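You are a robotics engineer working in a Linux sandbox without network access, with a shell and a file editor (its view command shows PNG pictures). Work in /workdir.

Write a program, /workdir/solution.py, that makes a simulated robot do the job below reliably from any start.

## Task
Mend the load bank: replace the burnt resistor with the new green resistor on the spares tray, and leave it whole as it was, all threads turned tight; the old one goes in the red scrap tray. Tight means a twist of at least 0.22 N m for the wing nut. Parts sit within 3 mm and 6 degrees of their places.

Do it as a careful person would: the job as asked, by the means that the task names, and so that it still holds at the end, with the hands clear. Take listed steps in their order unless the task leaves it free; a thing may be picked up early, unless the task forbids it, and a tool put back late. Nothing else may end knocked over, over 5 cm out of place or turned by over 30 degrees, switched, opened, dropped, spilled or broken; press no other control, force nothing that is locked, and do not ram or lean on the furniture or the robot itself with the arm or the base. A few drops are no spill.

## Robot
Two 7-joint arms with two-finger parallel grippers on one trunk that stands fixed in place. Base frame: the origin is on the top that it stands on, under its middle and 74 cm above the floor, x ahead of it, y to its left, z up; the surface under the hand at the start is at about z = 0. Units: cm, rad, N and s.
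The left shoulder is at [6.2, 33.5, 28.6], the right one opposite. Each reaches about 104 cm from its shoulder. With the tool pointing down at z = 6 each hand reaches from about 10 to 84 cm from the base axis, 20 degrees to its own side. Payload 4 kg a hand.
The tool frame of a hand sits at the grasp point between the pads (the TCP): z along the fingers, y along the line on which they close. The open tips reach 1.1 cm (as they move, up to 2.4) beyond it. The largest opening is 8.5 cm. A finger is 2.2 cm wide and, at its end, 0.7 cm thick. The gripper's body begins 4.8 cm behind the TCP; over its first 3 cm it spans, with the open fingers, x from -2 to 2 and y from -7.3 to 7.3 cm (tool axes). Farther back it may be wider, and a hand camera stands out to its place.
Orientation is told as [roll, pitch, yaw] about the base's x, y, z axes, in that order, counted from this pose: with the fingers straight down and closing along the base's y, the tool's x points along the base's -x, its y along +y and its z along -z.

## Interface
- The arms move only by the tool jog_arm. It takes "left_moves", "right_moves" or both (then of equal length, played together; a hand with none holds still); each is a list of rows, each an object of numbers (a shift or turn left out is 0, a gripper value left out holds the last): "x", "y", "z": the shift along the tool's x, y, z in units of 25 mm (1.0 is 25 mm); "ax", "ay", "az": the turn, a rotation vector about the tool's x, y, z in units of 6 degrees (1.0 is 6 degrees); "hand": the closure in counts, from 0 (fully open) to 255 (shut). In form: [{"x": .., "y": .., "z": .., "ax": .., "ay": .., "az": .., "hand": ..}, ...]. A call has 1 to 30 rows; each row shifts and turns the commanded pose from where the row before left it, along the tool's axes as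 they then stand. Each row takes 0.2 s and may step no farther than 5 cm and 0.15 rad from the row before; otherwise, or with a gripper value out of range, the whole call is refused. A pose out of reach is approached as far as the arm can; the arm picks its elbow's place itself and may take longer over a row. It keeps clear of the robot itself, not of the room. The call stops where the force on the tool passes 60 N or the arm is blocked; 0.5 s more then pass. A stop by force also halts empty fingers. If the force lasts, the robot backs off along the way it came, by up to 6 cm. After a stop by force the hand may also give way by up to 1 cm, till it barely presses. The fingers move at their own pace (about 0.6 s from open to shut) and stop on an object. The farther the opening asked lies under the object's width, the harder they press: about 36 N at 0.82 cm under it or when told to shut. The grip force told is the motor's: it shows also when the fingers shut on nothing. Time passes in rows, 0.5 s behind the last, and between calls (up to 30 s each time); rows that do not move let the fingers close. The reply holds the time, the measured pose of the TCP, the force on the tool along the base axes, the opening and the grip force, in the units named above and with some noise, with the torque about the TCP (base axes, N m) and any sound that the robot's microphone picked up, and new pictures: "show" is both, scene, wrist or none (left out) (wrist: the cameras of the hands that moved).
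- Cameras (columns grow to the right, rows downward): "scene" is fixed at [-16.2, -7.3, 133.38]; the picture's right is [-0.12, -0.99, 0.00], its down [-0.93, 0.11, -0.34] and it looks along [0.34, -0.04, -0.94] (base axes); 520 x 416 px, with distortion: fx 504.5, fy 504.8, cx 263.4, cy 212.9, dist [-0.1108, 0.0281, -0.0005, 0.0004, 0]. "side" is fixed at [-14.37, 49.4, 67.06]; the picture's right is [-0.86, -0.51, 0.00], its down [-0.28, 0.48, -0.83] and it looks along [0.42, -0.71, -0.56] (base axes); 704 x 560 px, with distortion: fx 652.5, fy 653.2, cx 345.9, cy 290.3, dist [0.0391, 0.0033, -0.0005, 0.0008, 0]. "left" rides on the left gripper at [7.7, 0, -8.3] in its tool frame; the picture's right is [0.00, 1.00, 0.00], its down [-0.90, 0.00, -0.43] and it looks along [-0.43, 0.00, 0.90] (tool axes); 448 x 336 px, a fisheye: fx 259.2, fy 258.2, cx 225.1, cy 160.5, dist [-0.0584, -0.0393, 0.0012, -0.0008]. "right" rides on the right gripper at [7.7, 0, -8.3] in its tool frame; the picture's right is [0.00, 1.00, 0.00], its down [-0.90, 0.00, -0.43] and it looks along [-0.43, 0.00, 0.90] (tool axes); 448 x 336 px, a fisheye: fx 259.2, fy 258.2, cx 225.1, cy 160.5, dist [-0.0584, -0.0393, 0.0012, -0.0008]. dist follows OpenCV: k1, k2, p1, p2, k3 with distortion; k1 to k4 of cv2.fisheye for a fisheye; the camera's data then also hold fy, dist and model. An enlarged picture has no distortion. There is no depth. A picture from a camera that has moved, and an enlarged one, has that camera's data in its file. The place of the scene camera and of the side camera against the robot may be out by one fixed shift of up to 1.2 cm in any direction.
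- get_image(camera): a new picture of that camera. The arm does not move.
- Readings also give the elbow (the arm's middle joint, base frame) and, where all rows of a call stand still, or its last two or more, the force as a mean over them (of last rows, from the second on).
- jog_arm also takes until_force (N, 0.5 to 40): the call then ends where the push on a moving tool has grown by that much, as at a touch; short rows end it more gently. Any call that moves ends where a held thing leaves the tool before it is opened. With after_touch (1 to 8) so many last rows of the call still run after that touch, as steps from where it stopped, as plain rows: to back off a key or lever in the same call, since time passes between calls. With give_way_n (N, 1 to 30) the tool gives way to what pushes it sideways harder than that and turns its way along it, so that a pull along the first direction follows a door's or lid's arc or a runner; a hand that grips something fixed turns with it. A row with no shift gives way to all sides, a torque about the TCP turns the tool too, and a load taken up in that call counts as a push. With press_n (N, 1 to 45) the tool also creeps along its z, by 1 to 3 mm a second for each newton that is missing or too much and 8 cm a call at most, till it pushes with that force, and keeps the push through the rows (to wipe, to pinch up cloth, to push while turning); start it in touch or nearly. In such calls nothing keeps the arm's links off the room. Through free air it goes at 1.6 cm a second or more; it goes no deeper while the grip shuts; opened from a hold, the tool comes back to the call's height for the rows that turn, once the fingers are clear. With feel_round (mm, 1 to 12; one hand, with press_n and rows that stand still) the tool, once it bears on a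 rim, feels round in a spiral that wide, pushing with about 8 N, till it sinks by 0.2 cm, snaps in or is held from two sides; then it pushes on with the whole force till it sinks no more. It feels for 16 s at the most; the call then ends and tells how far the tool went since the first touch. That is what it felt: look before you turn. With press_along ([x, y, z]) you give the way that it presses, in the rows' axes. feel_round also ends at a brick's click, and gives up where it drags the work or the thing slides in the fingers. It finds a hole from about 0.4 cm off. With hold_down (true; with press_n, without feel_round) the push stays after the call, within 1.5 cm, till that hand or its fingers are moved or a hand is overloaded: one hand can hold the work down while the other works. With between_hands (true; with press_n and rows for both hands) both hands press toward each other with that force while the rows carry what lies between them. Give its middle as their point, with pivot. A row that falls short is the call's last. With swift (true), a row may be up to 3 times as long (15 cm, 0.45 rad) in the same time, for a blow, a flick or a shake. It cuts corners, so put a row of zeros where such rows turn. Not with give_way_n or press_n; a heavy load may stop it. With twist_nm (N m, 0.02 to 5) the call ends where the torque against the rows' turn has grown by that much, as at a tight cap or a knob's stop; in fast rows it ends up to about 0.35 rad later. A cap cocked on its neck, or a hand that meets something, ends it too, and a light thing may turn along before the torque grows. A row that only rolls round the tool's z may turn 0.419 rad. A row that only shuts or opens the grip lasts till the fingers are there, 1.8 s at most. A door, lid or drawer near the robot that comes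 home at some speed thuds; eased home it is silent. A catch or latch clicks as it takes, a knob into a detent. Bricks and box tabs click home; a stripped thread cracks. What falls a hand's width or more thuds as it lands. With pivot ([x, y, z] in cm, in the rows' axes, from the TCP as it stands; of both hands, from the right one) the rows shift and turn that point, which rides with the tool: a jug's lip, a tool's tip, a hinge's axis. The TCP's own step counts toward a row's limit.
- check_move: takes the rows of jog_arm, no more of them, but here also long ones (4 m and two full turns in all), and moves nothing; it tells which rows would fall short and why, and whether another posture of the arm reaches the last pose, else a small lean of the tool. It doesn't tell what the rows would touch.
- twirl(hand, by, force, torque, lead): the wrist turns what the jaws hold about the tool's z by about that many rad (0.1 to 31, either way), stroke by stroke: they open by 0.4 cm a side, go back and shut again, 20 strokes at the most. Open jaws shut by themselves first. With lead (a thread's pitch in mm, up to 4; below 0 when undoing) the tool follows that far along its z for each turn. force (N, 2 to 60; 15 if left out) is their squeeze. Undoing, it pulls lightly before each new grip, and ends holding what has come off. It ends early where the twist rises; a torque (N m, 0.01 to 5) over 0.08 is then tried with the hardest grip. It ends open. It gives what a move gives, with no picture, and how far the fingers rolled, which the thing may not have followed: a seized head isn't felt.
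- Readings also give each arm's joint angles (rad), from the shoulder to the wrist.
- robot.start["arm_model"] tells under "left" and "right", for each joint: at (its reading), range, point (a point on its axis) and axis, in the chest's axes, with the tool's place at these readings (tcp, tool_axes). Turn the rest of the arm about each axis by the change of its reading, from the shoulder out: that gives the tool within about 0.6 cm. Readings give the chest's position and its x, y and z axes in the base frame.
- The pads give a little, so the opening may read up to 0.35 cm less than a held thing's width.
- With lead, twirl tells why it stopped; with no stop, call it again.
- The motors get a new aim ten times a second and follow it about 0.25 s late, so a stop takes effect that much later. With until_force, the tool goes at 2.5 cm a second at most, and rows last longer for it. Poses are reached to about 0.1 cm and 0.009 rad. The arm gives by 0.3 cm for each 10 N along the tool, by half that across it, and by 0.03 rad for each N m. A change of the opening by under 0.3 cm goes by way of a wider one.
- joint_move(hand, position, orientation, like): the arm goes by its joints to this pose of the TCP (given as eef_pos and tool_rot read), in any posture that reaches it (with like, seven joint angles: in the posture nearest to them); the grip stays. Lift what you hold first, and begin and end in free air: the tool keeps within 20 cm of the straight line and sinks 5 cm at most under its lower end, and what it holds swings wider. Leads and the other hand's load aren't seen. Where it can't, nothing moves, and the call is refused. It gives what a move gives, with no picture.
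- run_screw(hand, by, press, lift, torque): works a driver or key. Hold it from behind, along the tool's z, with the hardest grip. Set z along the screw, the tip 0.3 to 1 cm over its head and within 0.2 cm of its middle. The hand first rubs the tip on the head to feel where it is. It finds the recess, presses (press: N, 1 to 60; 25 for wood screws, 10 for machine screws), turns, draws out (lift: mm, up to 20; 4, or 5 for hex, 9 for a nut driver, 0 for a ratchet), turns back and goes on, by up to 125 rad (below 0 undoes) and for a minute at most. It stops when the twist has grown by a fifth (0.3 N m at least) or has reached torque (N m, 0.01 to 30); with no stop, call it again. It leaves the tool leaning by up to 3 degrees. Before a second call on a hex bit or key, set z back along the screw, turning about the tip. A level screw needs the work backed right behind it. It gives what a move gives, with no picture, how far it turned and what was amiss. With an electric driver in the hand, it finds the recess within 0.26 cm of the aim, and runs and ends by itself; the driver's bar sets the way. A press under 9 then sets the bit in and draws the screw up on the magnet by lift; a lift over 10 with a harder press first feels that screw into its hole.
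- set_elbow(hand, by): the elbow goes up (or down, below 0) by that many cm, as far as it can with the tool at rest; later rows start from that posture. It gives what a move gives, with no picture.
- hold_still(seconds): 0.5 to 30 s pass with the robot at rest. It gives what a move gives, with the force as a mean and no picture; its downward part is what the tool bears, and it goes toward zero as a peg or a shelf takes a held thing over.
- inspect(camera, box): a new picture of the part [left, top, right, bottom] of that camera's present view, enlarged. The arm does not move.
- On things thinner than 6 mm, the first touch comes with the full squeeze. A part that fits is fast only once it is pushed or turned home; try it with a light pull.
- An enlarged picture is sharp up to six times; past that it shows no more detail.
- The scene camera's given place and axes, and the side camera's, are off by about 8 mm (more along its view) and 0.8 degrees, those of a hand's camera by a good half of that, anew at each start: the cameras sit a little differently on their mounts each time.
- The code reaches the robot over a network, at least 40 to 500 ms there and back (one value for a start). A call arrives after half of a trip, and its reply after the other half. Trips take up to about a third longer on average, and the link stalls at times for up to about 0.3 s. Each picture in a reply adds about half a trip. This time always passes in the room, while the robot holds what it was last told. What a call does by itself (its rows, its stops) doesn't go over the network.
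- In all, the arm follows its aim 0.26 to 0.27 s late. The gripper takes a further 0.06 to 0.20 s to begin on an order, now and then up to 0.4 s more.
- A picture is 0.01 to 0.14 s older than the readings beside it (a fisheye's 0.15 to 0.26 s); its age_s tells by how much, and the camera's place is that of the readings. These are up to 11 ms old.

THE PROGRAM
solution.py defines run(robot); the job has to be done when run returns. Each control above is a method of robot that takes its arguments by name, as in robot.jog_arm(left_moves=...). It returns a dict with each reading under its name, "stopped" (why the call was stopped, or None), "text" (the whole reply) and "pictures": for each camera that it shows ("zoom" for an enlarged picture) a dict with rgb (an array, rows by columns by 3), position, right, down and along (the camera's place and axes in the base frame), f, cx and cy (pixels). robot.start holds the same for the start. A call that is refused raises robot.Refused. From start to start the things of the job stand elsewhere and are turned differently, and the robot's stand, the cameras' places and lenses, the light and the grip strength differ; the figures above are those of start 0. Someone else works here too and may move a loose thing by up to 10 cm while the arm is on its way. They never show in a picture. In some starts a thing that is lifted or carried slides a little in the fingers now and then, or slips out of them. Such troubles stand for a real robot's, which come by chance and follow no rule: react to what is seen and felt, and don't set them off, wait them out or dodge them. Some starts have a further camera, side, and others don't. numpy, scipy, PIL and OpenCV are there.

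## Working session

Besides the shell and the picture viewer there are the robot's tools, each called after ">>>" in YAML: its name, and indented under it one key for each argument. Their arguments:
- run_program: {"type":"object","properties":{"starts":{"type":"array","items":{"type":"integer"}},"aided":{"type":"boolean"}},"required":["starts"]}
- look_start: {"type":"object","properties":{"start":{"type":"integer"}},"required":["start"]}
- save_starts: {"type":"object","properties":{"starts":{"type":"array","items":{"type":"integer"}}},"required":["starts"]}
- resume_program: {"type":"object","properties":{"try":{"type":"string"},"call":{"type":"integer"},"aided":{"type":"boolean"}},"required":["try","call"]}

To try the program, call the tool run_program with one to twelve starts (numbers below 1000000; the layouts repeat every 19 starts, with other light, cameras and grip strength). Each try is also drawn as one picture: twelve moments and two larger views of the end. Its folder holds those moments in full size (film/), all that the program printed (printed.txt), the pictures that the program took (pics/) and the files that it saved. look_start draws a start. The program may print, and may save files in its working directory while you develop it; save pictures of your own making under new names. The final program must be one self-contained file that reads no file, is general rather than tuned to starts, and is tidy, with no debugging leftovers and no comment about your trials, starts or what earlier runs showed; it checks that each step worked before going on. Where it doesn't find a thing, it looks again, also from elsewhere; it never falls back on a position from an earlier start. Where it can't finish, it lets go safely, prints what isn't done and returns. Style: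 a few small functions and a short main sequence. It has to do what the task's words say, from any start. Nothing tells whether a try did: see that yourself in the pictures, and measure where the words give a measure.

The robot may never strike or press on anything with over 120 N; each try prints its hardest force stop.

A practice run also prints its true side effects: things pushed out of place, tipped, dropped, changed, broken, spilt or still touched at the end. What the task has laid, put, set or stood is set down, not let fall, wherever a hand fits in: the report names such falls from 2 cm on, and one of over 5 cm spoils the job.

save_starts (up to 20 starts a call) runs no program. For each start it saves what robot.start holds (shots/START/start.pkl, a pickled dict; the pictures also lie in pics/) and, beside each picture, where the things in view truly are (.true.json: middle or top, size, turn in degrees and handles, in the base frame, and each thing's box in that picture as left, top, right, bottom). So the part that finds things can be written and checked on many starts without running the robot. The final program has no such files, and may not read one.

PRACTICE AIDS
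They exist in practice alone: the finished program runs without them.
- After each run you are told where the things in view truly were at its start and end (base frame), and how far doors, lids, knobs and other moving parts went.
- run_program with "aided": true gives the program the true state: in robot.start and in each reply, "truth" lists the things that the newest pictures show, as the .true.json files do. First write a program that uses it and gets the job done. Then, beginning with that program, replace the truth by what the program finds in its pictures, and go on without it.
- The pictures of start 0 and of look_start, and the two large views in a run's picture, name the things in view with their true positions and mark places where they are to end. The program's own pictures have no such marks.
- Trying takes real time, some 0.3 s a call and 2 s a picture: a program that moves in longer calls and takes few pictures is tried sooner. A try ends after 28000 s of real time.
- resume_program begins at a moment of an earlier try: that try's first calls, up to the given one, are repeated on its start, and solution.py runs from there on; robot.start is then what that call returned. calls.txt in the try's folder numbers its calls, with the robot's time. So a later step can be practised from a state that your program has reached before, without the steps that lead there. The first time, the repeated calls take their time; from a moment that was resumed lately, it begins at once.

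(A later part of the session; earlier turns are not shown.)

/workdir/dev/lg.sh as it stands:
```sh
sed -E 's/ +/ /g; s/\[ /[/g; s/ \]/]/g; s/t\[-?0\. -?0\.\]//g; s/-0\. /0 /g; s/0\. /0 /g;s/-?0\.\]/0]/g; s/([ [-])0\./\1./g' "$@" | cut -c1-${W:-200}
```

>>> run_program:
  starts: [76,87,78,79,88,91,90,77,80,81,82,84]
  aided: true

```text
start 76: the program ran to its end; ended at 1033 s after 468 calls; force stops 0; side effects: none; picture: runs/021_start76/film.png
truly, at the start (base frame, cm): load bank base middle [27.6, -13.7, 8.4], turned -99.0 degrees; ceramic bush middle [28.3, -9.5, 2.2], turned -99.0 degrees; green resistor middle [27.6, -9.4, 7.9], turned -99.0 degrees; ceramic bush middle [28.3, -9.5, 13.6], turned -99.0 degrees; ceramic bush middle [27.0, -17.8, 2.2], turned -99.0 degrees; green resistor middle [12.4, -42.9, 5.5], turned -81.0 degrees; ceramic bush middle [27.0, -17.8, 13.6], turned -99.0 degrees; clamp bar middle [27.6, -13.7, 15.0], turned -99.0 degrees; wing nut middle [28.3, -9.5, 16.4], turned -99.0 degrees; wing nut middle [27.0, -17.8, 16.4], turned -99.0 degrees; burnt resistor middle [26.3, -17.7, 7.9], turned -99.0 degrees; red scrap tray inside top [21.6, 17.3, 0.5], turned -80.0 degrees; load bank leaflet middle [48.3, -10.9, 13.3], turned -91.0 degrees; blue banana plug middle [42.2, -44.2, 1.2], turned -90.0 degrees; blue banana plug middle [42.2, -48.2, 1.2], turned -90.0 degrees; yellow banana plug middle [42.2, -40.6, 1.2], turned -90.0 degrees
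truly, at the end (base frame, cm): load bank base middle [27.7, -13.7, 8.4], turned -99.0 degrees; ceramic bush middle [28.3, -9.5, 2.2], turned -99.0 degrees; green resistor middle [27.6, -9.4, 7.9], turned -99.0 degrees; ceramic bush middle [28.3, -9.5, 13.6], turned -99.0 degrees; ceramic bush middle [27.1, -17.9, 2.2], turned -99.0 degrees; green resistor middle [26.4, -17.7, 7.9], turned -98.0 degrees; ceramic bush middle [27.0, -17.8, 13.6], turned -98.0 degrees; clamp bar middle [27.7, -13.7, 15.0], turned -98.0 degrees; wing nut middle [28.3, -9.5, 16.4], turned 16.0 degrees; wing nut middle [27.0, -17.8, 16.4], turned -50.0 degrees; burnt resistor middle [21.4, 16.9, 6.0], turned -20.0 degrees; red scrap tray inside top [21.6, 17.3, 0.5], turned -80.0 degrees; grey t-shirt middle [35.9, 51.0, 2.9]; load bank leaflet middle [48.3, -10.9, 13.3], turned -91.0 degrees; red banana plug middle [42.2, 33.8, 1.2], turned -90.0 degrees; red banana plug middle [42.2, 29.8, 1.2], turned -90.0 degrees
END 1033.4

start 87: the program ran to its end; ended at 1101 s after 451 calls; force stops 0; side effects: none; picture: runs/021_start87/film.png
truly, at the start (base frame, cm): load bank base middle [21.2, -14.3, 8.4], turned -57.0 degrees; ceramic bush middle [18.9, -10.8, 2.2], turned -57.0 degrees; green resistor middle [18.3, -11.1, 7.9], turned -57.0 degrees; ceramic bush middle [18.9, -10.8, 13.6], turned -57.0 degrees; ceramic bush middle [23.5, -17.8, 2.2], turned -57.0 degrees; green resistor middle [12.9, -41.7, 5.5], turned -13.0 degrees; ceramic bush middle [23.5, -17.8, 13.6], turned -57.0 degrees; clamp bar middle [21.2, -14.3, 15.0], turned -57.0 degrees; wing nut middle [18.9, -10.8, 16.4], turned -57.0 degrees; wing nut middle [23.5, -17.8, 16.4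], turned -57.0 degrees; burnt resistor middle [22.9, -18.2, 7.9], turned -57.0 degrees; red scrap tray inside top [20.8, 9.6, 0.5], turned -121.0 degrees; load bank leaflet middle [53.0, -16.0, 13.3], turned -90.0 degrees; green banana plug middle [47.2, 9.6, 1.2], turned -90.0 degrees; green patch lead middle [57.7, 11.6, 0.8]; green banana plug middle [47.2, 13.6, 1.2], turned -90.0 degrees
truly, at the end (base frame, cm): load bank base middle [21.2, -14.3, 8.4], turned -56.0 degrees; ceramic bush middle [18.8, -10.8, 2.2], turned -56.0 degrees; green resistor middle [18.3, -11.2, 7.9], turned -56.0 degrees; ceramic bush middle [18.8, -10.8, 13.6], turned -57.0 degrees; ceramic bush middle [23.4, -17.8, 2.2], turned -57.0 degrees; green resistor middle [22.9, -18.1, 7.9], turned -58.0 degrees; ceramic bush middle [23.5, -17.8, 13.6], turned -57.0 degrees; clamp bar middle [21.1, -14.3, 15.0], turned -56.0 degrees; wing nut middle [18.8, -10.8, 16.4], turned 61.0 degrees; wing nut middle [23.5, -17.8, 16.4], turned -21.0 degrees; burnt resistor middle [20.3, 9.1, 6.0], turned -20.0 degrees; red scrap tray inside top [20.8, 9.6, 0.5], turned -121.0 degrees; grey t-shirt middle [40.9, 46.0, 2.9]; red scrap tray middle [20.8, 9.6, 1.8], turned -121.0 degrees; load bank leaflet middle [53.0, -16.0, 13.3], turned -90.0 degrees; red banana plug middle [47.2, 28.8, 1.2], turned -90.0 degrees
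END 1101.4

start 78: the program ran to its end; ended at 1210 s after 516 calls; force stops 0; side effects: none; picture: runs/021_start78/film.png
truly, at the start (base frame, cm): load bank base middle [16.3, -12.6, 8.4], turned -135.0 degrees; ceramic bush middle [19.3, -9.6, 2.2], turned -135.0 degrees; green resistor middle [18.8, -9.1, 7.9], turned -135.0 degrees; ceramic bush middle [19.3, -9.6, 13.6], turned -135.0 degrees; ceramic bush middle [13.4, -15.5, 2.2], turned -135.0 degrees; green resistor middle [24.8, -50.1, 5.5], turned -39.0 degrees; ceramic bush middle [13.4, -15.5, 13.6], turned -135.0 degrees; clamp bar middle [16.3, -12.6, 15.0], turned -135.0 degrees; wing nut middle [19.3, -9.6, 16.4], turned -135.0 degrees; wing nut middle [13.4, -15.5, 16.4], turned -135.0 degrees; burnt resistor middle [12.9, -15.1, 7.9], turned -135.0 degrees; red scrap tray inside top [24.7, 13.6, 0.5], turned -105.0 degrees; load bank leaflet middle [52.8, -15.9, 13.3], turned -86.0 degrees; green banana plug middle [47.2, 9.6, 1.2], turned -90.0 degrees; green patch lead middle [57.7, 11.6, 0.8]; green banana plug middle [47.2, 13.6, 1.2], turned -90.0 degrees
truly, at the end (base frame, cm): load bank base middle [16.3, -12.6, 8.4], turned -135.0 degrees; ceramic bush middle [19.3, -9.6, 2.2], turned -135.0 degrees; green resistor middle [18.8, -9.1, 7.9], turned -135.0 degrees; ceramic bush middle [19.3, -9.6, 13.6], turned -135.0 degrees; ceramic bush middle [13.3, -15.5, 2.2], turned -135.0 degrees; green resistor middle [12.8, -15.0, 7.9], turned -134.0 degrees; ceramic bush middle [13.3, -15.5, 13.6], turned -136.0 degrees; clamp bar middle [16.2, -12.6, 15.0], turned -135.0 degrees; wing nut middle [19.3, -9.6, 16.4], turned 155.0 degrees; wing nut middle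 [13.3, -15.5, 16.4], turned 92.0 degrees; burnt resistor middle [25.1, 14.3, 6.0], turned 159.0 degrees; red scrap tray inside top [24.7, 13.6, 0.5], turned -105.0 degrees; grey t-shirt middle [40.9, 46.0, 2.9]; red scrap tray middle [24.7, 13.6, 1.8], turned -105.0 degrees; load bank leaflet middle [52.8, -15.9, 13.3], turned -86.0 degrees; red banana plug middle [47.2, 28.8, 1.2], turned -90.0 degrees
END 1210.0

start 79: the program ran to its end; ended at 1024 s after 461 calls; force stops 0; side effects: none; picture: runs/021_start79/film.png
truly, at the start (base frame, cm): load bank base middle [31.2, -13.8, 8.4], turned -35.0 degrees; ceramic bush middle [27.8, -11.4, 2.2], turned -35.0 degrees; green resistor middle [27.4, -11.9, 7.9], turned -35.0 degrees; ceramic bush middle [27.8, -11.4, 13.6], turned -35.0 degrees; ceramic bush middle [34.6, -16.2, 2.2], turned -35.0 degrees; green resistor middle [25.3, -40.1, 5.5], turned -42.0 degrees; ceramic bush middle [34.6, -16.2, 13.6], turned -35.0 degrees; clamp bar middle [31.2, -13.8, 15.0], turned -35.0 degrees; wing nut middle [27.8, -11.4, 16.4], turned -35.0 degrees; wing nut middle [34.6, -16.2, 16.4], turned -35.0 degrees; burnt resistor middle [34.2, -16.8, 7.9], turned -35.0 degrees; red scrap tray inside top [21.6, 24.3, 0.5], turned -74.0 degrees; load bank leaflet middle [53.0, -6.0, 13.3], turned -90.0 degrees; green banana plug middle [47.2, 19.6, 1.2], turned -90.0 degrees; green banana plug middle [47.2, 23.6, 1.2], turned -90.0 degrees; black banana plug middle [47.2, 27.2, 1.2], turned -90.0 degrees
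truly, at the end (base frame, cm): load bank base middle [31.2, -13.7, 8.4], turned -36.0 degrees; ceramic bush middle [27.8, -11.3, 2.2], turned -36.0 degrees; green resistor middle [27.4, -11.9, 7.9], turned -36.0 degrees; ceramic bush middle [27.8, -11.3, 13.6], turned -36.0 degrees; ceramic bush middle [34.6, -16.2, 2.2], turned -36.0 degrees; green resistor middle [34.3, -16.8, 7.9], turned -35.0 degrees; ceramic bush middle [34.7, -16.1, 13.6], turned -36.0 degrees; clamp bar middle [31.3, -13.8, 15.0], turned -35.0 degrees; wing nut middle [27.8, -11.3, 16.4], turned -55.0 degrees; wing nut middle [34.6, -16.2, 16.4], turned -31.0 degrees; burnt resistor middle [21.1, 24.3, 6.0], turned -62.0 degrees; red scrap tray inside top [21.6, 24.3, 0.5], turned -74.0 degrees; grey t-shirt middle [40.9, 56.0, 2.9]; load bank leaflet middle [53.0, -6.0, 13.3], turned -90.0 degrees; spares tray middle [24.5, -30.0, 1.1], turned -90.0 degrees; red banana plug middle [47.2, 38.8, 1.2], turned -90.0 degrees
END 1024.0

start 88: the program ran to its end; ended at 1037 s after 481 calls; force stops 0; side effects: none; picture: runs/021_start88/film.png
truly, at the start (base frame, cm): load bank base middle [53.7, -59.7, 8.4], turned 4.0 degrees; ceramic bush middle [49.5, -60.0, 2.2], turned 4.0 degrees; green resistor middle [49.5, -60.7, 7.9], turned 4.0 degrees; ceramic bush middle [49.5, -60.0, 13.6], turned 4.0 degrees; ceramic bush middle [57.9, -59.4, 2.2], turned 4.0 degrees; green resistor middle [64.4, -74.8, 5.5], turned 25.0 degrees; ceramic bush middle [57.9, -59.4, 13.6], turned 4.0 degrees; clamp bar middle [53.7, -59.7, 15.0], turned 4.0 degrees; wing nut middle [49.5, -60.0, 16.4], turned 4.0 degrees; wing nut middle [57.9, -59.4, 16.4], turned 4.0 degrees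; burnt resistor middle [57.9, -60.1, 7.9], turned 4.0 degrees; red scrap tray inside top [45.0, -36.7, 0.5], turned -24.0 degrees; red patch lead middle [57.2, -3.9, 0.8]; red banana plug middle [48.4, -9.9, 1.2], turned -45.0 degrees; red banana plug middle [51.2, -12.7, 1.2], turned -45.0 degrees; black banana plug middle [53.7, -15.3, 1.2], turned -45.0 degrees
truly, at the end (base frame, cm): load bank base middle [53.7, -59.7, 8.4], turned 4.0 degrees; ceramic bush middle [49.5, -60.0, 2.2], turned 4.0 degrees; green resistor middle [49.5, -60.7, 7.9], turned 4.0 degrees; ceramic bush middle [49.5, -60.0, 13.6], turned 4.0 degrees; ceramic bush middle [57.9, -59.4, 2.2], turned 5.0 degrees; green resistor middle [58.0, -60.1, 7.9], turned 5.0 degrees; ceramic bush middle [57.9, -59.4, 13.6], turned 5.0 degrees; clamp bar middle [53.8, -59.7, 15.0], turned 4.0 degrees; wing nut middle [49.5, -60.0, 16.4], turned 123.0 degrees; wing nut middle [57.9, -59.3, 16.4], turned 56.0 degrees; burnt resistor middle [45.7, -37.1, 6.0], turned 39.0 degrees; red scrap tray inside top [45.0, -36.7, 0.5], turned -24.0 degrees; red scrap tray middle [45.0, -36.7, 1.8], turned -24.0 degrees
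END 1036.7

start 91: the program ran to its end; ended at 1035 s after 489 calls; force stops 0; side effects: none; picture: runs/021_start91/film.png
truly, at the start (base frame, cm): load bank base middle [13.4, -6.8, 8.4], turned -82.0 degrees; ceramic bush middle [12.9, -2.7, 2.2], turned -82.0 degrees; green resistor middle [12.2, -2.8, 7.9], turned -82.0 degrees; ceramic bush middle [12.9, -2.7, 13.6], turned -82.0 degrees; ceramic bush middle [14.0, -11.0, 2.2], turned -82.0 degrees; green resistor middle [31.2, -10.6, 5.5], turned -48.0 degrees; ceramic bush middle [14.0, -11.0, 13.6], turned -82.0 degrees; clamp bar middle [13.4, -6.8, 15.0], turned -82.0 degrees; wing nut middle [12.9, -2.7, 16.4], turned -82.0 degrees; wing nut middle [14.0, -11.0, 16.4], turned -82.0 degrees; burnt resistor middle [13.3, -11.1, 7.9], turned -82.0 degrees; red scrap tray inside top [17.7, 17.4, 0.5], turned -111.0 degrees; load bank leaflet middle [53.6, -11.2, 13.3], turned -91.0 degrees; green banana plug middle [47.2, 14.6, 1.2], turned -90.0 degrees; green patch lead middle [57.7, 16.6, 0.8]; green banana plug middle [47.2, 18.6, 1.2], turned -90.0 degrees
truly, at the end (base frame, cm): load bank base middle [13.5, -7.1, 8.4], turned -83.0 degrees; ceramic bush middle [13.0, -2.9, 2.2], turned -83.0 degrees; green resistor middle [12.3, -3.0, 7.9], turned -83.0 degrees; ceramic bush middle [13.0, -3.0, 13.6], turned -83.0 degrees; ceramic bush middle [14.0, -11.3, 2.2], turned -83.0 degrees; green resistor middle [13.4, -11.3, 7.9], turned -83.0 degrees; ceramic bush middle [14.1, -11.3, 13.6], turned -83.0 degrees; clamp bar middle [13.6, -7.1, 15.0], turned -82.0 degrees; wing nut middle [13.0, -2.9, 16.4], turned 52.0 degrees; wing nut middle [14.0, -11.3, 16.4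], turned -45.0 degrees; burnt resistor middle [17.3, 17.1, 6.0], turned -13.0 degrees; red scrap tray inside top [17.7, 17.4, 0.5], turned -111.0 degrees; grey t-shirt middle [40.9, 51.0, 2.9]; red scrap tray middle [17.7, 17.4, 1.8], turned -111.0 degrees; red banana plug middle [47.2, 33.8, 1.2], turned -90.0 degrees; red banana plug middle [47.2, 29.8, 1.2], turned -90.0 degrees
END 1034.5

start 90: the program ran to its end; ended at 1012 s after 476 calls; force stops 0; side effects: none; picture: runs/021_start90/film.png
truly, at the start (base frame, cm): load bank base middle [16.3, -12.8, 8.4], turned -95.0 degrees; ceramic bush middle [16.7, -8.6, 2.2], turned -95.0 degrees; green resistor middle [16.0, -8.6, 7.9], turned -95.0 degrees; ceramic bush middle [16.7, -8.6, 13.6], turned -95.0 degrees; ceramic bush middle [16.0, -17.0, 2.2], turned -95.0 degrees; green resistor middle [26.8, -17.2, 5.5], turned -7.0 degrees; ceramic bush middle [16.0, -17.0, 13.6], turned -95.0 degrees; clamp bar middle [16.3, -12.8, 15.0], turned -95.0 degrees; wing nut middle [16.7, -8.6, 16.4], turned -95.0 degrees; wing nut middle [16.0, -17.0, 16.4], turned -95.0 degrees; burnt resistor middle [15.3, -16.9, 7.9], turned -95.0 degrees; red scrap tray inside top [19.9, 23.8, 0.5], turned -105.0 degrees; load bank leaflet middle [53.0, -6.0, 13.3], turned -90.0 degrees; green banana plug middle [47.2, 19.6, 1.2], turned -90.0 degrees; green patch lead middle [57.7, 21.6, 0.8]; green banana plug middle [47.2, 23.6, 1.2], turned -90.0 degrees
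truly, at the end (base frame, cm): load bank base middle [16.4, -12.8, 8.4], turned -95.0 degrees; ceramic bush middle [16.8, -8.6, 2.2], turned -95.0 degrees; green resistor middle [16.1, -8.5, 7.9], turned -95.0 degrees; ceramic bush middle [16.8, -8.6, 13.6], turned -95.0 degrees; ceramic bush middle [16.1, -16.9, 2.2], turned -94.0 degrees; green resistor middle [15.5, -16.8, 7.9], turned -94.0 degrees; ceramic bush middle [16.1, -17.0, 13.6], turned -94.0 degrees; clamp bar middle [16.4, -12.9, 15.0], turned -95.0 degrees; wing nut middle [16.8, -8.6, 16.4], turned 27.0 degrees; wing nut middle [16.0, -17.0, 16.4], turned -56.0 degrees; burnt resistor middle [19.3, 24.4, 6.0], turned -106.0 degrees; red scrap tray inside top [19.9, 23.8, 0.5], turned -105.0 degrees; grey t-shirt middle [40.9, 56.0, 2.9]; red banana plug middle [47.2, 38.8, 1.2], turned -90.0 degrees; red banana plug middle [47.2, 34.8, 1.2], turned -90.0 degrees; spares tray middle [24.7, -29.6, 1.1], turned -90.0 degrees
END 1011.6

start 77: the program ran to its end; ended at 1155 s after 526 calls; force stops 0; side effects: none; picture: runs/021_start77/film.png
truly, at the start (base frame, cm): load bank base middle [22.8, -11.7, 8.4], turned -90.0 degrees; ceramic bush middle [22.8, -7.5, 2.2], turned -90.0 degrees; green resistor middle [22.1, -7.5, 7.9], turned -90.0 degrees; ceramic bush middle [22.8, -7.5, 13.6], turned -90.0 degrees; ceramic bush middle [22.8, -15.9, 2.2], turned -90.0 degrees; green resistor middle [35.0, -48.5, 5.5], turned -18.0 degrees; ceramic bush middle [22.8, -15.9, 13.6], turned -90.0 degrees; clamp bar middle [22.8, -11.7, 15.0], turned -90.0 degrees; wing nut middle [22.8, -7.5, 16.4], turned -90.0 degrees; wing nut middle [22.8, -15.9, 16.4], turned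 -90.0 degrees; burnt resistor middle [22.1, -15.9, 7.9], turned -90.0 degrees; red scrap tray inside top [19.3, 12.6, 0.5], turned -61.0 degrees; green banana plug middle [47.2, 9.6, 1.2], turned -90.0 degrees; green patch lead middle [57.7, 11.6, 0.8]; load bank leaflet middle [53.0, -16.0, 13.3], turned -90.0 degrees; green banana plug middle [47.2, 13.6, 1.2], turned -90.0 degrees
truly, at the end (base frame, cm): load bank base middle [22.8, -11.7, 8.4], turned -90.0 degrees; ceramic bush middle [22.8, -7.5, 2.2], turned -90.0 degrees; green resistor middle [22.1, -7.5, 7.9], turned -90.0 degrees; ceramic bush middle [22.8, -7.5, 13.6], turned -90.0 degrees; ceramic bush middle [22.7, -15.8, 2.2], turned -90.0 degrees; green resistor middle [22.1, -15.8, 7.9], turned -91.0 degrees; ceramic bush middle [22.8, -15.9, 13.6], turned -93.0 degrees; clamp bar middle [22.9, -11.8, 15.0], turned -90.0 degrees; wing nut middle [22.8, -7.5, 16.4], turned 35.0 degrees; wing nut middle [22.8, -15.9, 16.4], turned -26.0 degrees; burnt resistor middle [18.5, 12.5, 6.0], turned -63.0 degrees; red scrap tray inside top [19.3, 12.6, 0.5], turned -61.0 degrees; grey t-shirt middle [40.9, 46.0, 2.9]; red scrap tray middle [19.3, 12.6, 1.8], turned -61.0 degrees; load bank leaflet middle [53.0, -16.0, 13.3], turned -90.0 degrees; red banana plug middle [47.2, 28.8, 1.2], turned -90.0 degrees
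install: the new resistor does not sit right
END 1155.4

start 80: the program ran to its end; ended at 565 s after 208 calls; force stops 0; side effects: none; picture: runs/021_start80/film.png
truly, at the start (base frame, cm): load bank base middle [28.2, -17.2, 8.4], turned -108.0 degrees; ceramic bush middle [29.5, -13.2, 2.2], turned -108.0 degrees; green resistor middle [28.8, -13.0, 7.9], turned -108.0 degrees; ceramic bush middle [29.5, -13.2, 13.6], turned -108.0 degrees; ceramic bush middle [26.9, -21.2, 2.2], turned -108.0 degrees; green resistor middle [26.0, -49.3, 5.5], turned 153.0 degrees; ceramic bush middle [26.9, -21.2, 13.6], turned -108.0 degrees; clamp bar middle [28.2, -17.2, 15.0], turned -108.0 degrees; wing nut middle [29.5, -13.2, 16.4], turned -108.0 degrees; wing nut middle [26.9, -21.2, 16.4], turned -108.0 degrees; burnt resistor middle [26.2, -21.0, 7.9], turned -108.0 degrees; red scrap tray inside top [23.5, 15.7, 0.5], turned -120.0 degrees; load bank leaflet middle [53.0, -16.0, 13.3], turned -90.0 degrees; green banana plug middle [47.2, 9.6, 1.2], turned -90.0 degrees; green banana plug middle [47.2, 13.6, 1.2], turned -90.0 degrees; green patch lead middle [57.7, 11.6, 0.8]
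truly, at the end (base frame, cm): load bank base middle [28.2, -17.2, 8.4], turned -108.0 degrees; ceramic bush middle [29.5, -13.2, 2.2], turned -108.0 degrees; green resistor middle [28.8, -13.0, 7.9], turned -108.0 degrees; ceramic bush middle [29.5, -13.2, 13.6], turned -108.0 degrees; ceramic bush middle [26.9, -21.2, 2.2], turned -108.0 degrees; green resistor middle [26.0, -49.3, 5.5], turned 153.0 degrees; ceramic bush middle [40.7, -40.2, 1.5], turned -70.0 degrees; clamp bar middle [29.5, -1.5, 0.5], turned -172.0 degrees; wing nut middle [19.0, -9.0, 0.9], turned 107.0 degrees; wing nut middle [37.8, 5.9, 0.9], turned 52.0 degrees; burnt resistor middle [26.2, -21.0, 7.9], turned -108.0 degrees; red scrap tray inside top [23.5, 15.7, 0.5], turned -120.0 degrees; load bank leaflet middle [53.5, -16.1, 13.3], turned -89.0 degrees; yellow banana plug middle [47.2, -41.6, 1.2], turned -90.0 degrees; yellow patch lead middle [57.7, -43.6, 0.8]; yellow banana plug middle [47.2, -45.6, 1.2], turned -90.0 degrees
set_aside: the part slipped out of the fingers
set_aside: the part slipped out of the fingers
set_aside: the arm was held up: stopped in row 7 (right hand): the arm was blocked (forearm on something outside); the commanded pose is now the measured one
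set_aside: the arm was held up: stopped in row 1 (right hand): the arm was blocked (forearm on something outside); the commanded pose is now the measured one
set_aside: the arm was held up: stopped in row 1 (right hand): the arm was blocked (forearm on something outside); the commanded pose is now the measured one
not done: set_aside ceramic bush
not done: scrap burnt resistor
not done: install new resistor
not done: install ceramic bush
not done: install clamp bar
not done: screw_on wing nut
not done: tighten wing nut
not done: screw_on wing nut
not done: tighten wing nut
not done: tighten wing nut
END 564.5

start 81: the program ran to its end; ended at 458 s after 180 calls; force stops 0; side effects: none; picture: runs/021_start81/film.png
truly, at the start (base frame, cm): load bank base middle [26.8, -5.0, 8.4], turned -67.0 degrees; ceramic bush middle [25.2, -1.1, 2.2], turned -67.0 degrees; green resistor middle [24.5, -1.4, 7.9], turned -67.0 degrees; ceramic bush middle [25.2, -1.1, 13.6], turned -67.0 degrees; ceramic bush middle [28.5, -8.9, 2.2], turned -67.0 degrees; green resistor middle [28.5, -23.9, 5.5], turned 172.0 degrees; ceramic bush middle [28.5, -8.9, 13.6], turned -67.0 degrees; clamp bar middle [26.8, -5.0, 15.0], turned -67.0 degrees; wing nut middle [25.2, -1.1, 16.4], turned -67.0 degrees; wing nut middle [28.5, -8.9, 16.4], turned -67.0 degrees; burnt resistor middle [27.8, -9.1, 7.9], turned -67.0 degrees; red scrap tray inside top [25.8, 17.7, 0.5], turned -112.0 degrees; green banana plug middle [47.2, 14.6, 1.2], turned -90.0 degrees; green banana plug middle [47.2, 18.6, 1.2], turned -90.0 degrees; load bank leaflet middle [53.0, -11.0, 13.3], turned -90.0 degrees; black banana plug middle [47.2, 22.2, 1.2], turned -90.0 degrees
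truly, at the end (base frame, cm): load bank base middle [26.8, -5.0, 8.4], turned -67.0 degrees; ceramic bush middle [25.2, -1.1, 2.2], turned -67.0 degrees; green resistor middle [24.5, -1.4, 7.9], turned -67.0 degrees; ceramic bush middle [25.2, -1.1, 13.6], turned -67.0 degrees; ceramic bush middle [28.5, -8.9, 2.2], turned -67.0 degrees; green resistor middle [28.5, -23.9, 5.5], turned 172.0 degrees; ceramic bush middle [28.5, -8.9, 13.6], turned -67.0 degrees; clamp bar middle [20.3, 13.8, 3.2], turned -112.0 degrees; wing nut middle [35.5, 4.6, 0.9], turned 97.0 degrees; wing nut middle [14.4, 7.5, 0.9], turned 78.0 degrees; burnt resistor middle [27.8, -9.1, 7.9], turned -67.0 degrees; red scrap tray inside top [25.8, 17.7, 0.5], turned -112.0 degrees; grey t-shirt middle [40.9, 51.0, 2.9]; red scrap tray middle [25.8, 17.7, 1.8], turned -112.0 degrees; red banana plug middle [47.2, 33.8, 1.2], turned -90.0 degrees; red banana plug middle [47.2, 29.8, 1.2], turned -90.0 degrees
set_aside: the part slipped out of the fingers
set_aside: the hand cannot get at the clamp bar
set_aside: the hand cannot get at the clamp bar
set_aside: the hand cannot get at the clamp bar
not done: set_aside clamp bar
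not done: set_aside ceramic bush
not done: scrap burnt resistor
not done: install new resistor
not done: install ceramic bush
not done: install clamp bar
not done: screw_on wing nut
not done: tighten wing nut
not done: screw_on wing nut
not done: tighten wing nut
not done: tighten wing nut
END 457.5

start 82: the program ran to its end; ended at 675 s after 305 calls; force stops 0; side effects: bank burnt was dropped, not set down; burnt resistor was let fall 10 cm into its place; picture: runs/021_start82/film.png
truly, at the start (base frame, cm): load bank base middle [23.9, -12.3, 8.4], turned -68.0 degrees; ceramic bush middle [22.4, -8.4, 2.2], turned -68.0 degrees; green resistor middle [21.7, -8.7, 7.9], turned -68.0 degrees; ceramic bush middle [22.4, -8.4, 13.6], turned -68.0 degrees; ceramic bush middle [25.5, -16.2, 2.2], turned -68.0 degrees; green resistor middle [36.1, -39.4, 5.5], turned 75.0 degrees; ceramic bush middle [25.5, -16.2, 13.6], turned -68.0 degrees; clamp bar middle [23.9, -12.3, 15.0], turned -68.0 degrees; wing nut middle [22.4, -8.4, 16.4], turned -68.0 degrees; wing nut middle [25.5, -16.2, 16.4], turned -68.0 degrees; burnt resistor middle [24.8, -16.5, 7.9], turned -68.0 degrees; red scrap tray inside top [18.5, 14.9, 0.5], turned -91.0 degrees; load bank leaflet middle [53.0, -11.0, 13.3], turned -90.0 degrees; green banana plug middle [47.2, 14.6, 1.2], turned -90.0 degrees; green patch lead middle [57.7, 16.6, 0.8]; green banana plug middle [47.2, 18.6, 1.2], turned -90.0 degrees
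truly, at the end (base frame, cm): 
set_aside: the part slipped out of the fingers
scrap: the part slipped out of the fingers
scrap: the fingers do not get round the burnt resistor
scrap: the fingers do not get round the burnt resistor
scrap: the fingers do not get round the burnt resistor
not done: scrap burnt resistor
not done: install new resistor
not done: install ceramic bush
not done: install clamp bar
not done: screw_on wing nut
not done: tighten wing nut
not done: screw_on wing nut
not done: tighten wing nut
not done: tighten wing nut
END 674.7

start 84: the program ran to its end; ended at 714 s after 268 calls; force stops 0; side effects: none; picture: runs/021_start84/film.png
truly, at the start (base frame, cm): load bank base middle [20.8, -7.6, 8.4], turned -83.0 degrees; ceramic bush middle [20.3, -3.4, 2.2], turned -83.0 degrees; green resistor middle [19.6, -3.5, 7.9], turned -83.0 degrees; ceramic bush middle [20.3, -3.4, 13.6], turned -83.0 degrees; ceramic bush middle [21.4, -11.8, 2.2], turned -83.0 degrees; green resistor middle [25.3, -38.8, 5.5], turned -116.0 degrees; ceramic bush middle [21.4, -11.8, 13.6], turned -83.0 degrees; clamp bar middle [20.8, -7.6, 15.0], turned -83.0 degrees; wing nut middle [20.3, -3.4, 16.4], turned -83.0 degrees; wing nut middle [21.4, -11.8, 16.4], turned -83.0 degrees; burnt resistor middle [20.7, -11.9, 7.9], turned -83.0 degrees; red scrap tray inside top [20.7, 17.9, 0.5], turned -80.0 degrees; load bank leaflet middle [52.9, -5.5, 13.3], turned -92.0 degrees; green banana plug middle [47.2, 19.6, 1.2], turned -90.0 degrees; green banana plug middle [47.2, 23.6, 1.2], turned -90.0 degrees; black banana plug middle [47.2, 27.2, 1.2], turned -90.0 degrees
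truly, at the end (base frame, cm): load bank base middle [20.8, -7.6, 8.4], turned -83.0 degrees; ceramic bush middle [20.3, -3.4, 2.2], turned -83.0 degrees; green resistor middle [19.6, -3.5, 7.9], turned -83.0 degrees; ceramic bush middle [20.3, -3.4, 13.6], turned -83.0 degrees; ceramic bush middle [21.4, -11.8, 2.2], turned -83.0 degrees; green resistor middle [25.3, -38.8, 5.5], turned -116.0 degrees; ceramic bush middle [13.1, -41.2, 0.9], turned 53.0 degrees; clamp bar middle [35.4, 4.5, 0.5], turned -82.0 degrees; wing nut middle [33.9, -10.6, 0.9], turned 84.0 degrees; wing nut middle [30.9, -3.0, 0.9], turned 50.0 degrees; burnt resistor middle [20.7, -11.9, 7.9], turned -83.0 degrees; red scrap tray inside top [20.7, 17.9, 0.5], turned -80.0 degrees; grey t-shirt middle [40.9, 56.0, 2.9]; spares tray middle [25.8, -28.5, 1.1], turned -91.0 degrees; red banana plug middle [47.2, 38.8, 1.2], turned -90.0 degrees; red banana plug middle [47.2, 34.8, 1.2], turned -90.0 degrees
set_aside: the part slipped out of the fingers
set_aside: the arm does not reach [ 13. -39.   4.]
set_aside: the arm does not reach [ 13. -39.   4.]
set_aside: the arm does not reach [ 13. -39.   4.]
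not done: set_aside ceramic bush
not done: scrap burnt resistor
not done: install new resistor
not done: install ceramic bush
not done: install clamp bar
not done: screw_on wing nut
not done: tighten wing nut
not done: screw_on wing nut
not done: tighten wing nut
not done: tighten wing nut
recover: the arm does not reach [ 13. -39.   4.]
recover: the arm does not reach [ 13. -39.   4.]
recover: the arm does not reach [ 13. -39.   4.]
recover: the arm does not reach [ 13. -39.   4.]
END 713.7
```

```bash
cd /workdir; grep -h "MEM\|^START" runs/021_*/log.txt | cut -c1-120 | sort | uniq | tr '\n' ';' | cut -c1-700; echo; grep -B22 -m1 "does not sit right" runs/021_start77/log.txt | W=170 bash dev/lg.sh; echo ------; awk '/DROPPED ceramic/{c++} c>=1' runs/021_start80/log.txt | grep -v "   fit" | W=170 bash dev/lg.sh | head -40
```

```text
MEM 312;MEM 320;MEM 322;MEM 323;MEM 324;MEM 325;MEM 326;MEM 327;START 0 [] /workdir/runs/021_start76;START 1 [] /workdir/runs/021_start77;START 11 [] /workdir/runs/021_start87;START 12 [] /workdir/runs/021_start88;START 14 [] /workdir/runs/021_start90;START 15 [] /workdir/runs/021_start91;START 2 [] /workdir/runs/021_start78;START 3 [] /workdir/runs/021_start79;START 4 [(3, 0, 50), (5, 0, 55), (9, 0, 40)] /workdir/runs/021_start80;START 5 [(9, 0, 45), (4, 1, 50), (2, 0, 50)] /workdir/runs/021_start81;START 6 [(4, 0, 55), (7, 0, 45), (5, 1, 50)] /workdir/runs/021_start82;START 8 [(5, 0, 50), (3, 1, 55), (9, 0, 45)] /workdir/runs/021_start84;

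 fit v48 recognise n18 seen .78 d [.02 .02 0] y-.0 
 fit v48 recognise n18 seen .68 d [.02 -.2 0] y2.2 
592.9 = examine load bank -> True form 0 at [22.9 -11.7 0] y-90.2  d [.02 .02 0] y-.0  cpu .8
 fit v49 sight_held n4 seen .57 d [.2 -.14 -.02] y1.7 t[1.4 .1]
 fit v49 sight_held n4 seen .57 d [.02 -.15 -.14] y2.7 t[.2 .1]
 true sight_held new resis [24.3, -19.9, 24.6] y-87.0 t1 load bank [22.8, -11.7, 8.4] y-90.0 t0
592.9 = sight_held new resistor -> True form 0 at [25.16 -19.87 19.2] y-178.7 t[-1.4 .4] d [-.13 -.1 -.02] y1.7 t[1.2 -.6] local [-.05 .02 -10.74] y32.6 t[1.3 -.6] cpu .5
 595.7 rjog3 [22.97 -16.01 28.11] y147.5 t[.7 -1.1] F=[-.5 .5 -2.6] Mz=0.02 w=3.99 
 601.9 rjog28 {'until_force': 4.0} [22.92 -16.06 14.69] y147.1 t[.7 -1.1] F=[-.4 .1 -1.9] Mz=0.02 w=3.99 
 606.0 settle 4.1s miss [.01 .03 -.02] F=[-.6 .2 -2.4]
 608.8 rjog15 {'until_force': 4.0} [22.96 -15.97 13.29] y147.0 t[.7 -1.1] F=[-.5 1.1 1.] Mz=0.0 w=3.99 stopped in row 10 (right hand): the force on the tool changed by as
 true lower new resis [22.1, -15.8, 7.9] y-89.0 t1 load bank [22.8, -11.7, 8.4] y-90.0 t0
608.8 = lower new resistor -> True form 0 at [22.86 -15.81 2.56] y179.6 t[0 .1] d [.02 -.06 -14.82] y-.5  local [-.05 .02 -10.74] y32.6 t[1.3 -.6] cpu .0
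 true mount new resis [22.1, -15.8, 7.9] y-89.0 t1 load bank [22.8, -11.7, 8.4] y-90.0 t0
608.8 > release new resistor
 610.0 rjog1 [22.93 -15.98 13.29] y147.0 t[.7 -1.1] F=[0 .2 .3] Mz=0.03 w=5.86 
 611.5 rjog4 [23.23 -16.12 23.14] y147.0 t[.7 -1.1] F=[-.4 .3 .5] Mz=-.01 w=5.86 
 true release new resis [22.0, -15.8, 7.9] y-89.0 t0 load bank [22.8, -11.7, 8.4] y-90.0 t0
 fit v50 recognise n2 seen .76 d [.01 -.03 .07] y-.0 
 fit v50 recognise n2 seen .76 d [.25 -.03 .07] y-.0 
 fit v50 recognise n2 seen .45 d [0 0 0] y0.9 
611.5 = sight_seated new resistor -> True form 0 at [22.89 -15.9 2.4] y-175.8  d [0 0 0] y4.4  local [4.2 0 2.4] y-85.6  cpu 1.5
611.5 STUCK in install new resistor: the new resistor does not sit right new resis [22.0, -15.8, 7.9] y-89.0 t0 load bank [22.8, -11.7, 8.4] y-90.0 t0
------
DROPPED ceramic bush [35.5 -37.5 22.] y-25.8  [([40.7, -40.2, 1.5], -70.0, 16)]
521.7 STUCK in park ceramic bush: the part slipped out of the fingers ceramic b [40.7, -40.2, 1.5] y-70.0 t16 load bank [28.2, -17.2, 8.4] y-108.0 t0
521.7 > recover ceramic bush
 522.9 rjog1 [35.52 -37.33 21.93] y-25.8 t[.2 -.2] F=[0 .1 .1] Mz=0.04 w=6.15 
 524.2 rjog3 {'until_force': 15} [35.57 -37.49 23.19] y-25.8 t[.1 -.2] F=[-.1 1.1 .3] Mz=0.0 w=6.15 
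524.2 > find_dropped ceramic bush
524.2 > seek ceramic bush
 527.1 rjog4 [35.61 -37.31 33.05] y-25.8 t[.1 -.2] F=[.6 -.5 -.1] Mz=0.01 w=6.15 
 528.6 rjog4 [35.55 -37.68 32.92] y-8.8 t[.2 -.1] F=[-.2 .7 1.2] Mz=0.0 w=6.15 
 533.6 rjog7 [40.43 -40.56 33.01] y33.4 t[-.1 -.1] F=[-.5 .2 0] Mz=-.01 w=6.15 
533.6 = identify ceramic bush -> False cpu 2.4
 539.6 rjog6 [28.75 -27.82 32.71] y12.8 t[-.3 .1] F=[-.1 .1 .3] Mz=0.01 w=6.15 
539.6 = identify ceramic bush -> False cpu 2.0
 544.9 rjog5 [39.21 -34.59 33.34] y-2.7 t[.3 .3] F=[.1 -.7 0] Mz=0.0 w=6.15 
544.9 = identify ceramic bush -> True form 1 at [47.19 -32.17 0] y-.1  d cpu 2.1
544.9 = seek ceramic bush -> None form 1 at [47.19 -32.17 0] y-.1  d [11.63 5.34 0] y-.1  cpu 12.7
544.9 > set_aside ceramic bush
544.9 > grasp ceramic bush
 548.3 rjog1 [39.18 -34.55 33.34] y-2.6 t[.2 .3] F=[0 0 .2] Mz=0.01 w=6.15 
548.3 = choose_grip ceramic bush -> [.98 0 3.59] y0.0 t[32.9 0] form 1 at [47.19 -32.17 0] y-.1  d [0 0 0] y-.0  cpu .0
 551.5 rjog8 [55.59 -32.7 25.32] y-.5 t[26.8 -.5] F=[.4 -1. .2] Mz=-.02 w=6.15 stopped in row 7 (right hand): the arm was blocked (forearm on something outside); the com 
551.5 STUCK in grasp ceramic bush: the arm was held up: stopped in row 7 (right hand): the arm was blocked (forearm on something outside); the commanded pose is now the m
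551.5 > recover ceramic bush
 552.5 rjog1 [55.59 -32.71 25.32] y-.5 t[26.8 -.5] F=[.1 -.6 .3] Mz=-.04 w=6.15 
 553.5 rjog1 {'until_force': 15} [55.59 -32.71 25.32] y-.5 t[26.8 -.5] F=[.6 -.2 -.3] Mz=0.03 w=6.15 
553.5 > set_aside ceramic bush
553.5 > grasp ceramic bush
 554.4 rjog1 [55.59 -32.71 25.32] y-.5 t[26.8 -.5] F=[.3 0 .9] Mz=0.05 w=6.15 
554.4 = choose_grip ceramic bush -> [.98 0 3.59] y0.0 t[32.9 0] form 1 at [47.19 -32.17 0] y-.1  d [0 0 0] y-.0  cpu .0
 556.5 rjog3 [55.11 -32.84 24.92] y-.7 t[27.9 -.4] F=[-.5 -.9 -.8] Mz=-.01 w=6.15 stopped in row 1 (right hand): the arm was blocked (forearm on something outside); the c
556.5 STUCK in grasp ceramic bush: the arm was held up: stopped in row 1 (right hand): the arm was blocked (forearm on something outside); the commanded pose is now the m
556.5 > recover ceramic bush
 557.5 rjog1 [55.13 -32.84 24.92] y-.7 t[27.9 -.4] F=[.2 -.2 -.3] Mz=0.0 w=6.15 
 558.5 rjog1 {'until_force': 15} [55.12 -32.84 24.92] y-.7 t[27.9 -.4] F=[-.2 .7 -.7] Mz=0.01 w=6.15 
558.5 > set_aside ceramic bush
558.5 > grasp ceramic bush
 559.4 rjog1 [55.13 -32.84 24.92] y-.7 t[27.9 -.4] F=[-1.1 .6 .1] Mz=-.02 w=6.15 
559.4 = choose_grip ceramic bush -> [.98 0 3.59] y0.0 t[32.9 0] form 1 at [47.19 -32.17 0] y-.1  d [0 0 0] y-.0  cpu .0
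 561.5 rjog3 [54.63 -32.78 24.72] y-.7 t[28.7 -.5] F=[-.2 .2 .6] Mz=0.01 w=6.15 stopped in row 1 (right hand): the arm was blocked (forearm on something outside); the com
561.5 STUCK in grasp ceramic bush: the arm was held up: stopped in row 1 (right hand): the arm was blocked (forearm on something outside); the commanded pose is now the m
```

```bash
cd /workdir && awk '/DROPPED/{c++} c>=1' runs/021_start82/log.txt | awk '/DROPPED burnt/{c++} c>=1 || /DROPPED|identify/' | grep -v "   fit" | W=170 bash dev/lg.sh | head -34; echo -----;  awk '/DROPPED/{c++} c>=1' runs/021_start84/log.txt | grep -v "   fit" | W=170 bash dev/lg.sh | head -42; echo ----; grep -A14 DROPPED runs/021_start81/log.txt | W=170 bash dev/lg.sh | grep "DROP\|fit\|ident";  grep -A40 "DROPPED cer" runs/021_start80/log.txt | grep "fit" | awk '{printf "%s:%s ",$2,$6}'
```

```text
DROPPED wing nut [31. 7.5 22.] y75.5  [([32.0, 11.5, .9], -108.0, 180), ([31.0, -3.0, .9], 51.0, 0)]
414.0 = identify wing nut -> True form 0 at [31.99 11.41 0] y70.3  d cpu 8.9
DROPPED burnt resistor [37. -27. 30] y28.2  []
539.9 STUCK in scrap burnt resistor: the part slipped out of the fingers 
539.9 > recover burnt resistor
 541.3 rjog1 [37.12 -27.07 30.01] y28.1 t[0 -.2] F=[0 -.1 -1.] Mz=-.02 w=5.84 
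 542.2 rjog1 {'until_force': 15} [37.12 -27.07 30.01] y28.1 t[0 -.2] F=[.3 1.3 .6] Mz=-.01 w=5.84 
542.2 > find_dropped burnt resistor
542.2 > seek burnt resistor
 546.2 rjog4 [37.15 -27.01 32.93] y10.9 t[0 -.3] F=[.7 .6 -.5] Mz=0.0 w=5.84 
 550.8 rjog6 [46.74 -13.95 32.92] y25.1 t[.1 .3] F=[0 .1 .6] Mz=0.0 w=5.84 
550.8 = identify burnt resistor -> True form 1 at [46.86 -16.43 0] y89.9  d cpu 3.7
550.8 = seek burnt resistor -> None form 1 at [46.86 -16.43 0] y89.9  d [9.76 10.64 0] y89.9  cpu 7.5
550.8 > scrap burnt resistor
550.8 > grasp burnt resistor
 555.8 rjog1 [46.72 -14. 32.93] y25.1 t[.1 .3] F=[1.2 -.6 -.1] Mz=0.0 w=5.84 
555.8 = choose_grip burnt resistor -> [-.84 0 2.71] y0.0 t[-43.9 0] form 1 at [46.86 -16.43 0] y89.9  d [0 0 0] y-.0  cpu .0
 559.8 rjog16 [46.79 -30.34 22.9] y90.2 t[-.2 -44.] F=[0 .4 -.3] Mz=0.02 w=5.84 
559.8 = examine burnt resistor -> False form 1 at [46.86 -16.43 0] y89.9  d [0 0 0] y-.0  cpu .6
559.8 > seek burnt resistor
 563.8 rjog4 [46.84 -30.17 33.08] y90.2 t[-.2 -43.9] F=[.2 .5 -.7] Mz=-.01 w=5.84 
 567.8 rjog16 [46.95 -16.36 33.01] y21.9 t[0 -.1] F=[.2 -.1 .7] Mz=-.02 w=5.84 
 573.4 rjog6 [36.8 -33.26 32.95] y-.4  F=[.4 -.4 -.4] Mz=0.0 w=5.84 
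573.4 = identify burnt resistor -> True form 1 at [37.72 -32.81 0] y28.7  d cpu 2.9
573.4 = seek burnt resistor -> None form 1 at [37.72 -32.81 0] y28.7  d [-16.39 9.11 0] y-61.2  cpu 8.0
 577.5 rjog1 [36.83 -33.23 32.94] y-.4 t[.1 .1] F=[0 .1 -.5] Mz=0.0 w=5.84 
577.5 = choose_grip burnt resistor -> [.63 0 2.9] y0.0 t[32.9 0] form 1 at [37.72 -32.81 0] y28.7  d [0 0 0] y0.0  cpu .0
 580.1 rjog9 [49.56 -26.3 23.06] y28.9 t[28.8 16.] F=[.2 .7 -.4] Mz=-.01 w=5.84 
580.1 = examine burnt resistor -> False form 1 at [37.72 -32.81 0] y28.7  d [0 0 0] y0.0  cpu .5
580.1 > seek burnt resistor
 584.5 rjog4 [49.6 -26.4 29.83] y28.7 t[28.8 15.8] F=[.3 .1 -1.1] Mz=0.02 w=5.84 OUT 
 587.1 rjog9 [37.52 -32.76 32.8] y0.4 t[-.4 -.1] F=[1.2 .3 .2] Mz=0.0 w=5.84 
591.6 = identify burnt resistor -> True form 1 at [36.6 -33.45 0] y28.6  d cpu 2.7
591.6 = seek burnt resistor -> None form 1 at [36.6 -33.45 0] y28.6  d [-1.29 -.03 0] y-.0  cpu 7.0
-----
DROPPED ceramic bush [37. -25.5 22.] y30.8  [([40.2, -22.2, .9], -24.0, 0)]
502.2 STUCK in park ceramic bush: the part slipped out of the fingers ceramic b [40.2, -22.2, .9] y-24.0 t0 load bank [20.8, -7.6, 8.4] y-83.0 t0
502.2 > recover ceramic bush
 503.7 rjog1 [36.87 -25.44 22.03] y30.6 t[-.2 -.1] F=[-.1 -.3 -.2] Mz=0.0 w=6.25 
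 504.9 rjog2 {'until_force': 15} [36.86 -25.42 23.] y30.6 t[-.4 -.1] F=[.2 .1 -.6] Mz=-.01 w=6.25 
504.9 > find_dropped ceramic bush
504.9 > seek ceramic bush
 507.7 rjog4 [36.87 -25.55 32.98] y30.6 t[-.4 -.1] F=[-.7 .7 -.2] Mz=0.02 w=6.25 
 509.4 rjog4 [36.94 -25.38 33.05] y13.9 t[.3 .2] F=[.1 .8 0] Mz=0.01 w=6.25 
 513.0 rjog3 [39.91 -22.25 32.8] y17.4 t[.1 -.2] F=[-.4 -.7 .8] Mz=-.01 w=6.25 
513.0 = identify ceramic bush -> True form 2 at [40.25 -22.17 0] y0.0  d cpu 1.8
513.0 = seek ceramic bush -> None form 2 at [40.25 -22.17 0] y0.0  d [3.34 3.19 0] y0.0  cpu 4.5
513.0 > set_aside ceramic bush
513.0 > grasp ceramic bush
 516.4 rjog1 [39.89 -22.27 32.82] y17.3 t[0 -.3] F=[-.4 -.8 .3] Mz=0.02 w=6.25 
516.4 = choose_grip ceramic bush -> [-.33 .8 2.28] y-67.5 t[-16.8 40.6] form 2 at [40.25 -22.17 0] y0.0  d [0 0 0] y0.0  cpu .0
 521.1 rjog18 [35.03 -9.37 23.1] y-67.2 t[-16.9 40.8] F=[.5 -.3 -.1] Mz=0.01 w=6.25 
521.1 = examine ceramic bush -> True form 2 at [40.31 -22.22 0] y0.0  d [.06 -.05 0] y0.0  cpu .4
 533.3 rjog50 {'until_force': 4.0} [39.73 -20.84 3.71] y-67.1 t[-16.8 40.3] F=[-.1 -.5 .3] Mz=0.0 w=6.25 stopped in row 18 (right hand): the force on the tool changed by 
 535.6 rjog7 [34.63 -8.69 22.86] y-67.1 t[-16.8 40.3] F=[-.1 -.2 .1] Mz=0.03 w=6.25 
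 536.7 rjog1 [34.65 -8.7 22.84] y-67.1 t[-16.8 40.3] F=[-.1 -.6 -.5] Mz=-.01 w=6.25 
536.7 = choose_grip ceramic bush -> [-.33 .8 2.28] y-67.5 t[-16.8 40.6] form 2 at [40.31 -22.22 0] y0.0  d [0 0 0] y0.0  cpu .1
538.0 = examine ceramic bush -> True form 2 at [40.32 -22.2 0] y0.0  d [.01 .01 0] y0.0  cpu .4
 550.4 rjog49 {'until_force': 4.0} [39.84 -21.23 3.29] y-67.5 t[-16.8 40.6] F=[-.8 .2 -.3] Mz=-.01 w=6.25 stopped in row 19 (right hand): the force on the tool changed by
 552.7 rjog7 [34.82 -9.25 23.] y-66.9 t[-16.8 40.6] F=[.4 .2 -.3] Mz=-.01 w=6.25 
 553.7 rjog1 [34.85 -9.27 22.97] y-67.0 t[-16.7 40.7] F=[.9 -.2 -1.] Mz=-.01 w=6.25 
553.7 = choose_grip ceramic bush -> [-.33 .8 2.28] y-67.5 t[-16.8 40.6] form 2 at [40.32 -22.2 0] y0.0  d [0 0 0] y0.0  cpu .1
555.1 = examine ceramic bush -> True form 2 at [40.3 -22.21 0] y0.0  d [-.02 -.01 0] y0.0  cpu .3
 567.6 rjog49 {'until_force': 4.0} [39.98 -21.17 3.] y-67.4 t[-16.9 40.4] F=[.4 -.5 -.4] Mz=0.02 w=6.25 stopped in row 19 (right hand): the force on the tool changed by a
 569.9 rjog7 [34.92 -9.07 23.02] y-67.4 t[-16.9 40.4] F=[.9 0 .3] Mz=0.05 w=6.25 
 570.9 rjog1 [34.93 -9.08 22.98] y-67.4 t[-16.9 40.4] F=[0 .2 .3] Mz=-.03 w=6.25 
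570.9 = choose_grip ceramic bush -> [-.33 .8 2.28] y-67.5 t[-16.8 40.6] form 2 at [40.3 -22.21 0] y0.0  d [0 0 0] y0.0  cpu .1
572.2 = examine ceramic bush -> True form 2 at [40.3 -22.21 0] y0.0  d [0 .01 0] y0.0  cpu .4
 584.7 rjog49 {'until_force': 4.0} [40 -21.48 2.51] y-67.5 t[-16.8 40.5] F=[-.7 .3 .6] Mz=0.04 w=6.25 
 588.5 settle 3.8s miss [0 .04 .03] F=[-.8 -.2 2.6]
 590.5 rjog1 [40.1 -21.39 2.28] y-67.5 t[-16.9 40.7] F=[-.7 -.1 3.] Mz=0.02 w=4.23 
 true grasp ceramic b [40.4, -22.2, .9] y-22.0 t0 load bank [20.8, -7.6, 8.4] y-83.0 t0
590.5 > lift ceramic bush
 592.4 rjog5 {'until_force': 7} [40.11 -21.33 4.75] y-67.3 t[-16.8 40.7] F=[.1 .2 -.3] Mz=0.01 w=4.23 
592.4 > tip_back ceramic bush
592.4 > park ceramic bush
 598.3 rjog8 [40.09 -21.41 30.05] y-67.4 t[-16.7 40.7] F=[-.9 -.4 -1.1] Mz=0.0 w=4.23 
----
DROPPED clamp bar [19. 7.5 22.] y72.1  [([20.3, 13.8, 3.2], -112.0, 19)]
 fit v35 recognise n3 seen .52 d [-.07 .13 0] y-1.4 
 fit v35 recognise n3 seen .52 d [-.05 -.13 0] y2.1 
446.7 = identify clamp bar -> True form 0 at [20.21 13.65 0] y68.1  d cpu 1.2
v39:0.54 v39:0.48 v39:0.34 v39:0.23 v39:0.41 v39:0.50 v40:0.21 v40:0.28 v40:0.31 v40:0.29 v40:0.27 v40:0.29 v41:0.27 v41:0.26 v41:0.65 v41:0.64 v41:0.20 v41:0.19 
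```

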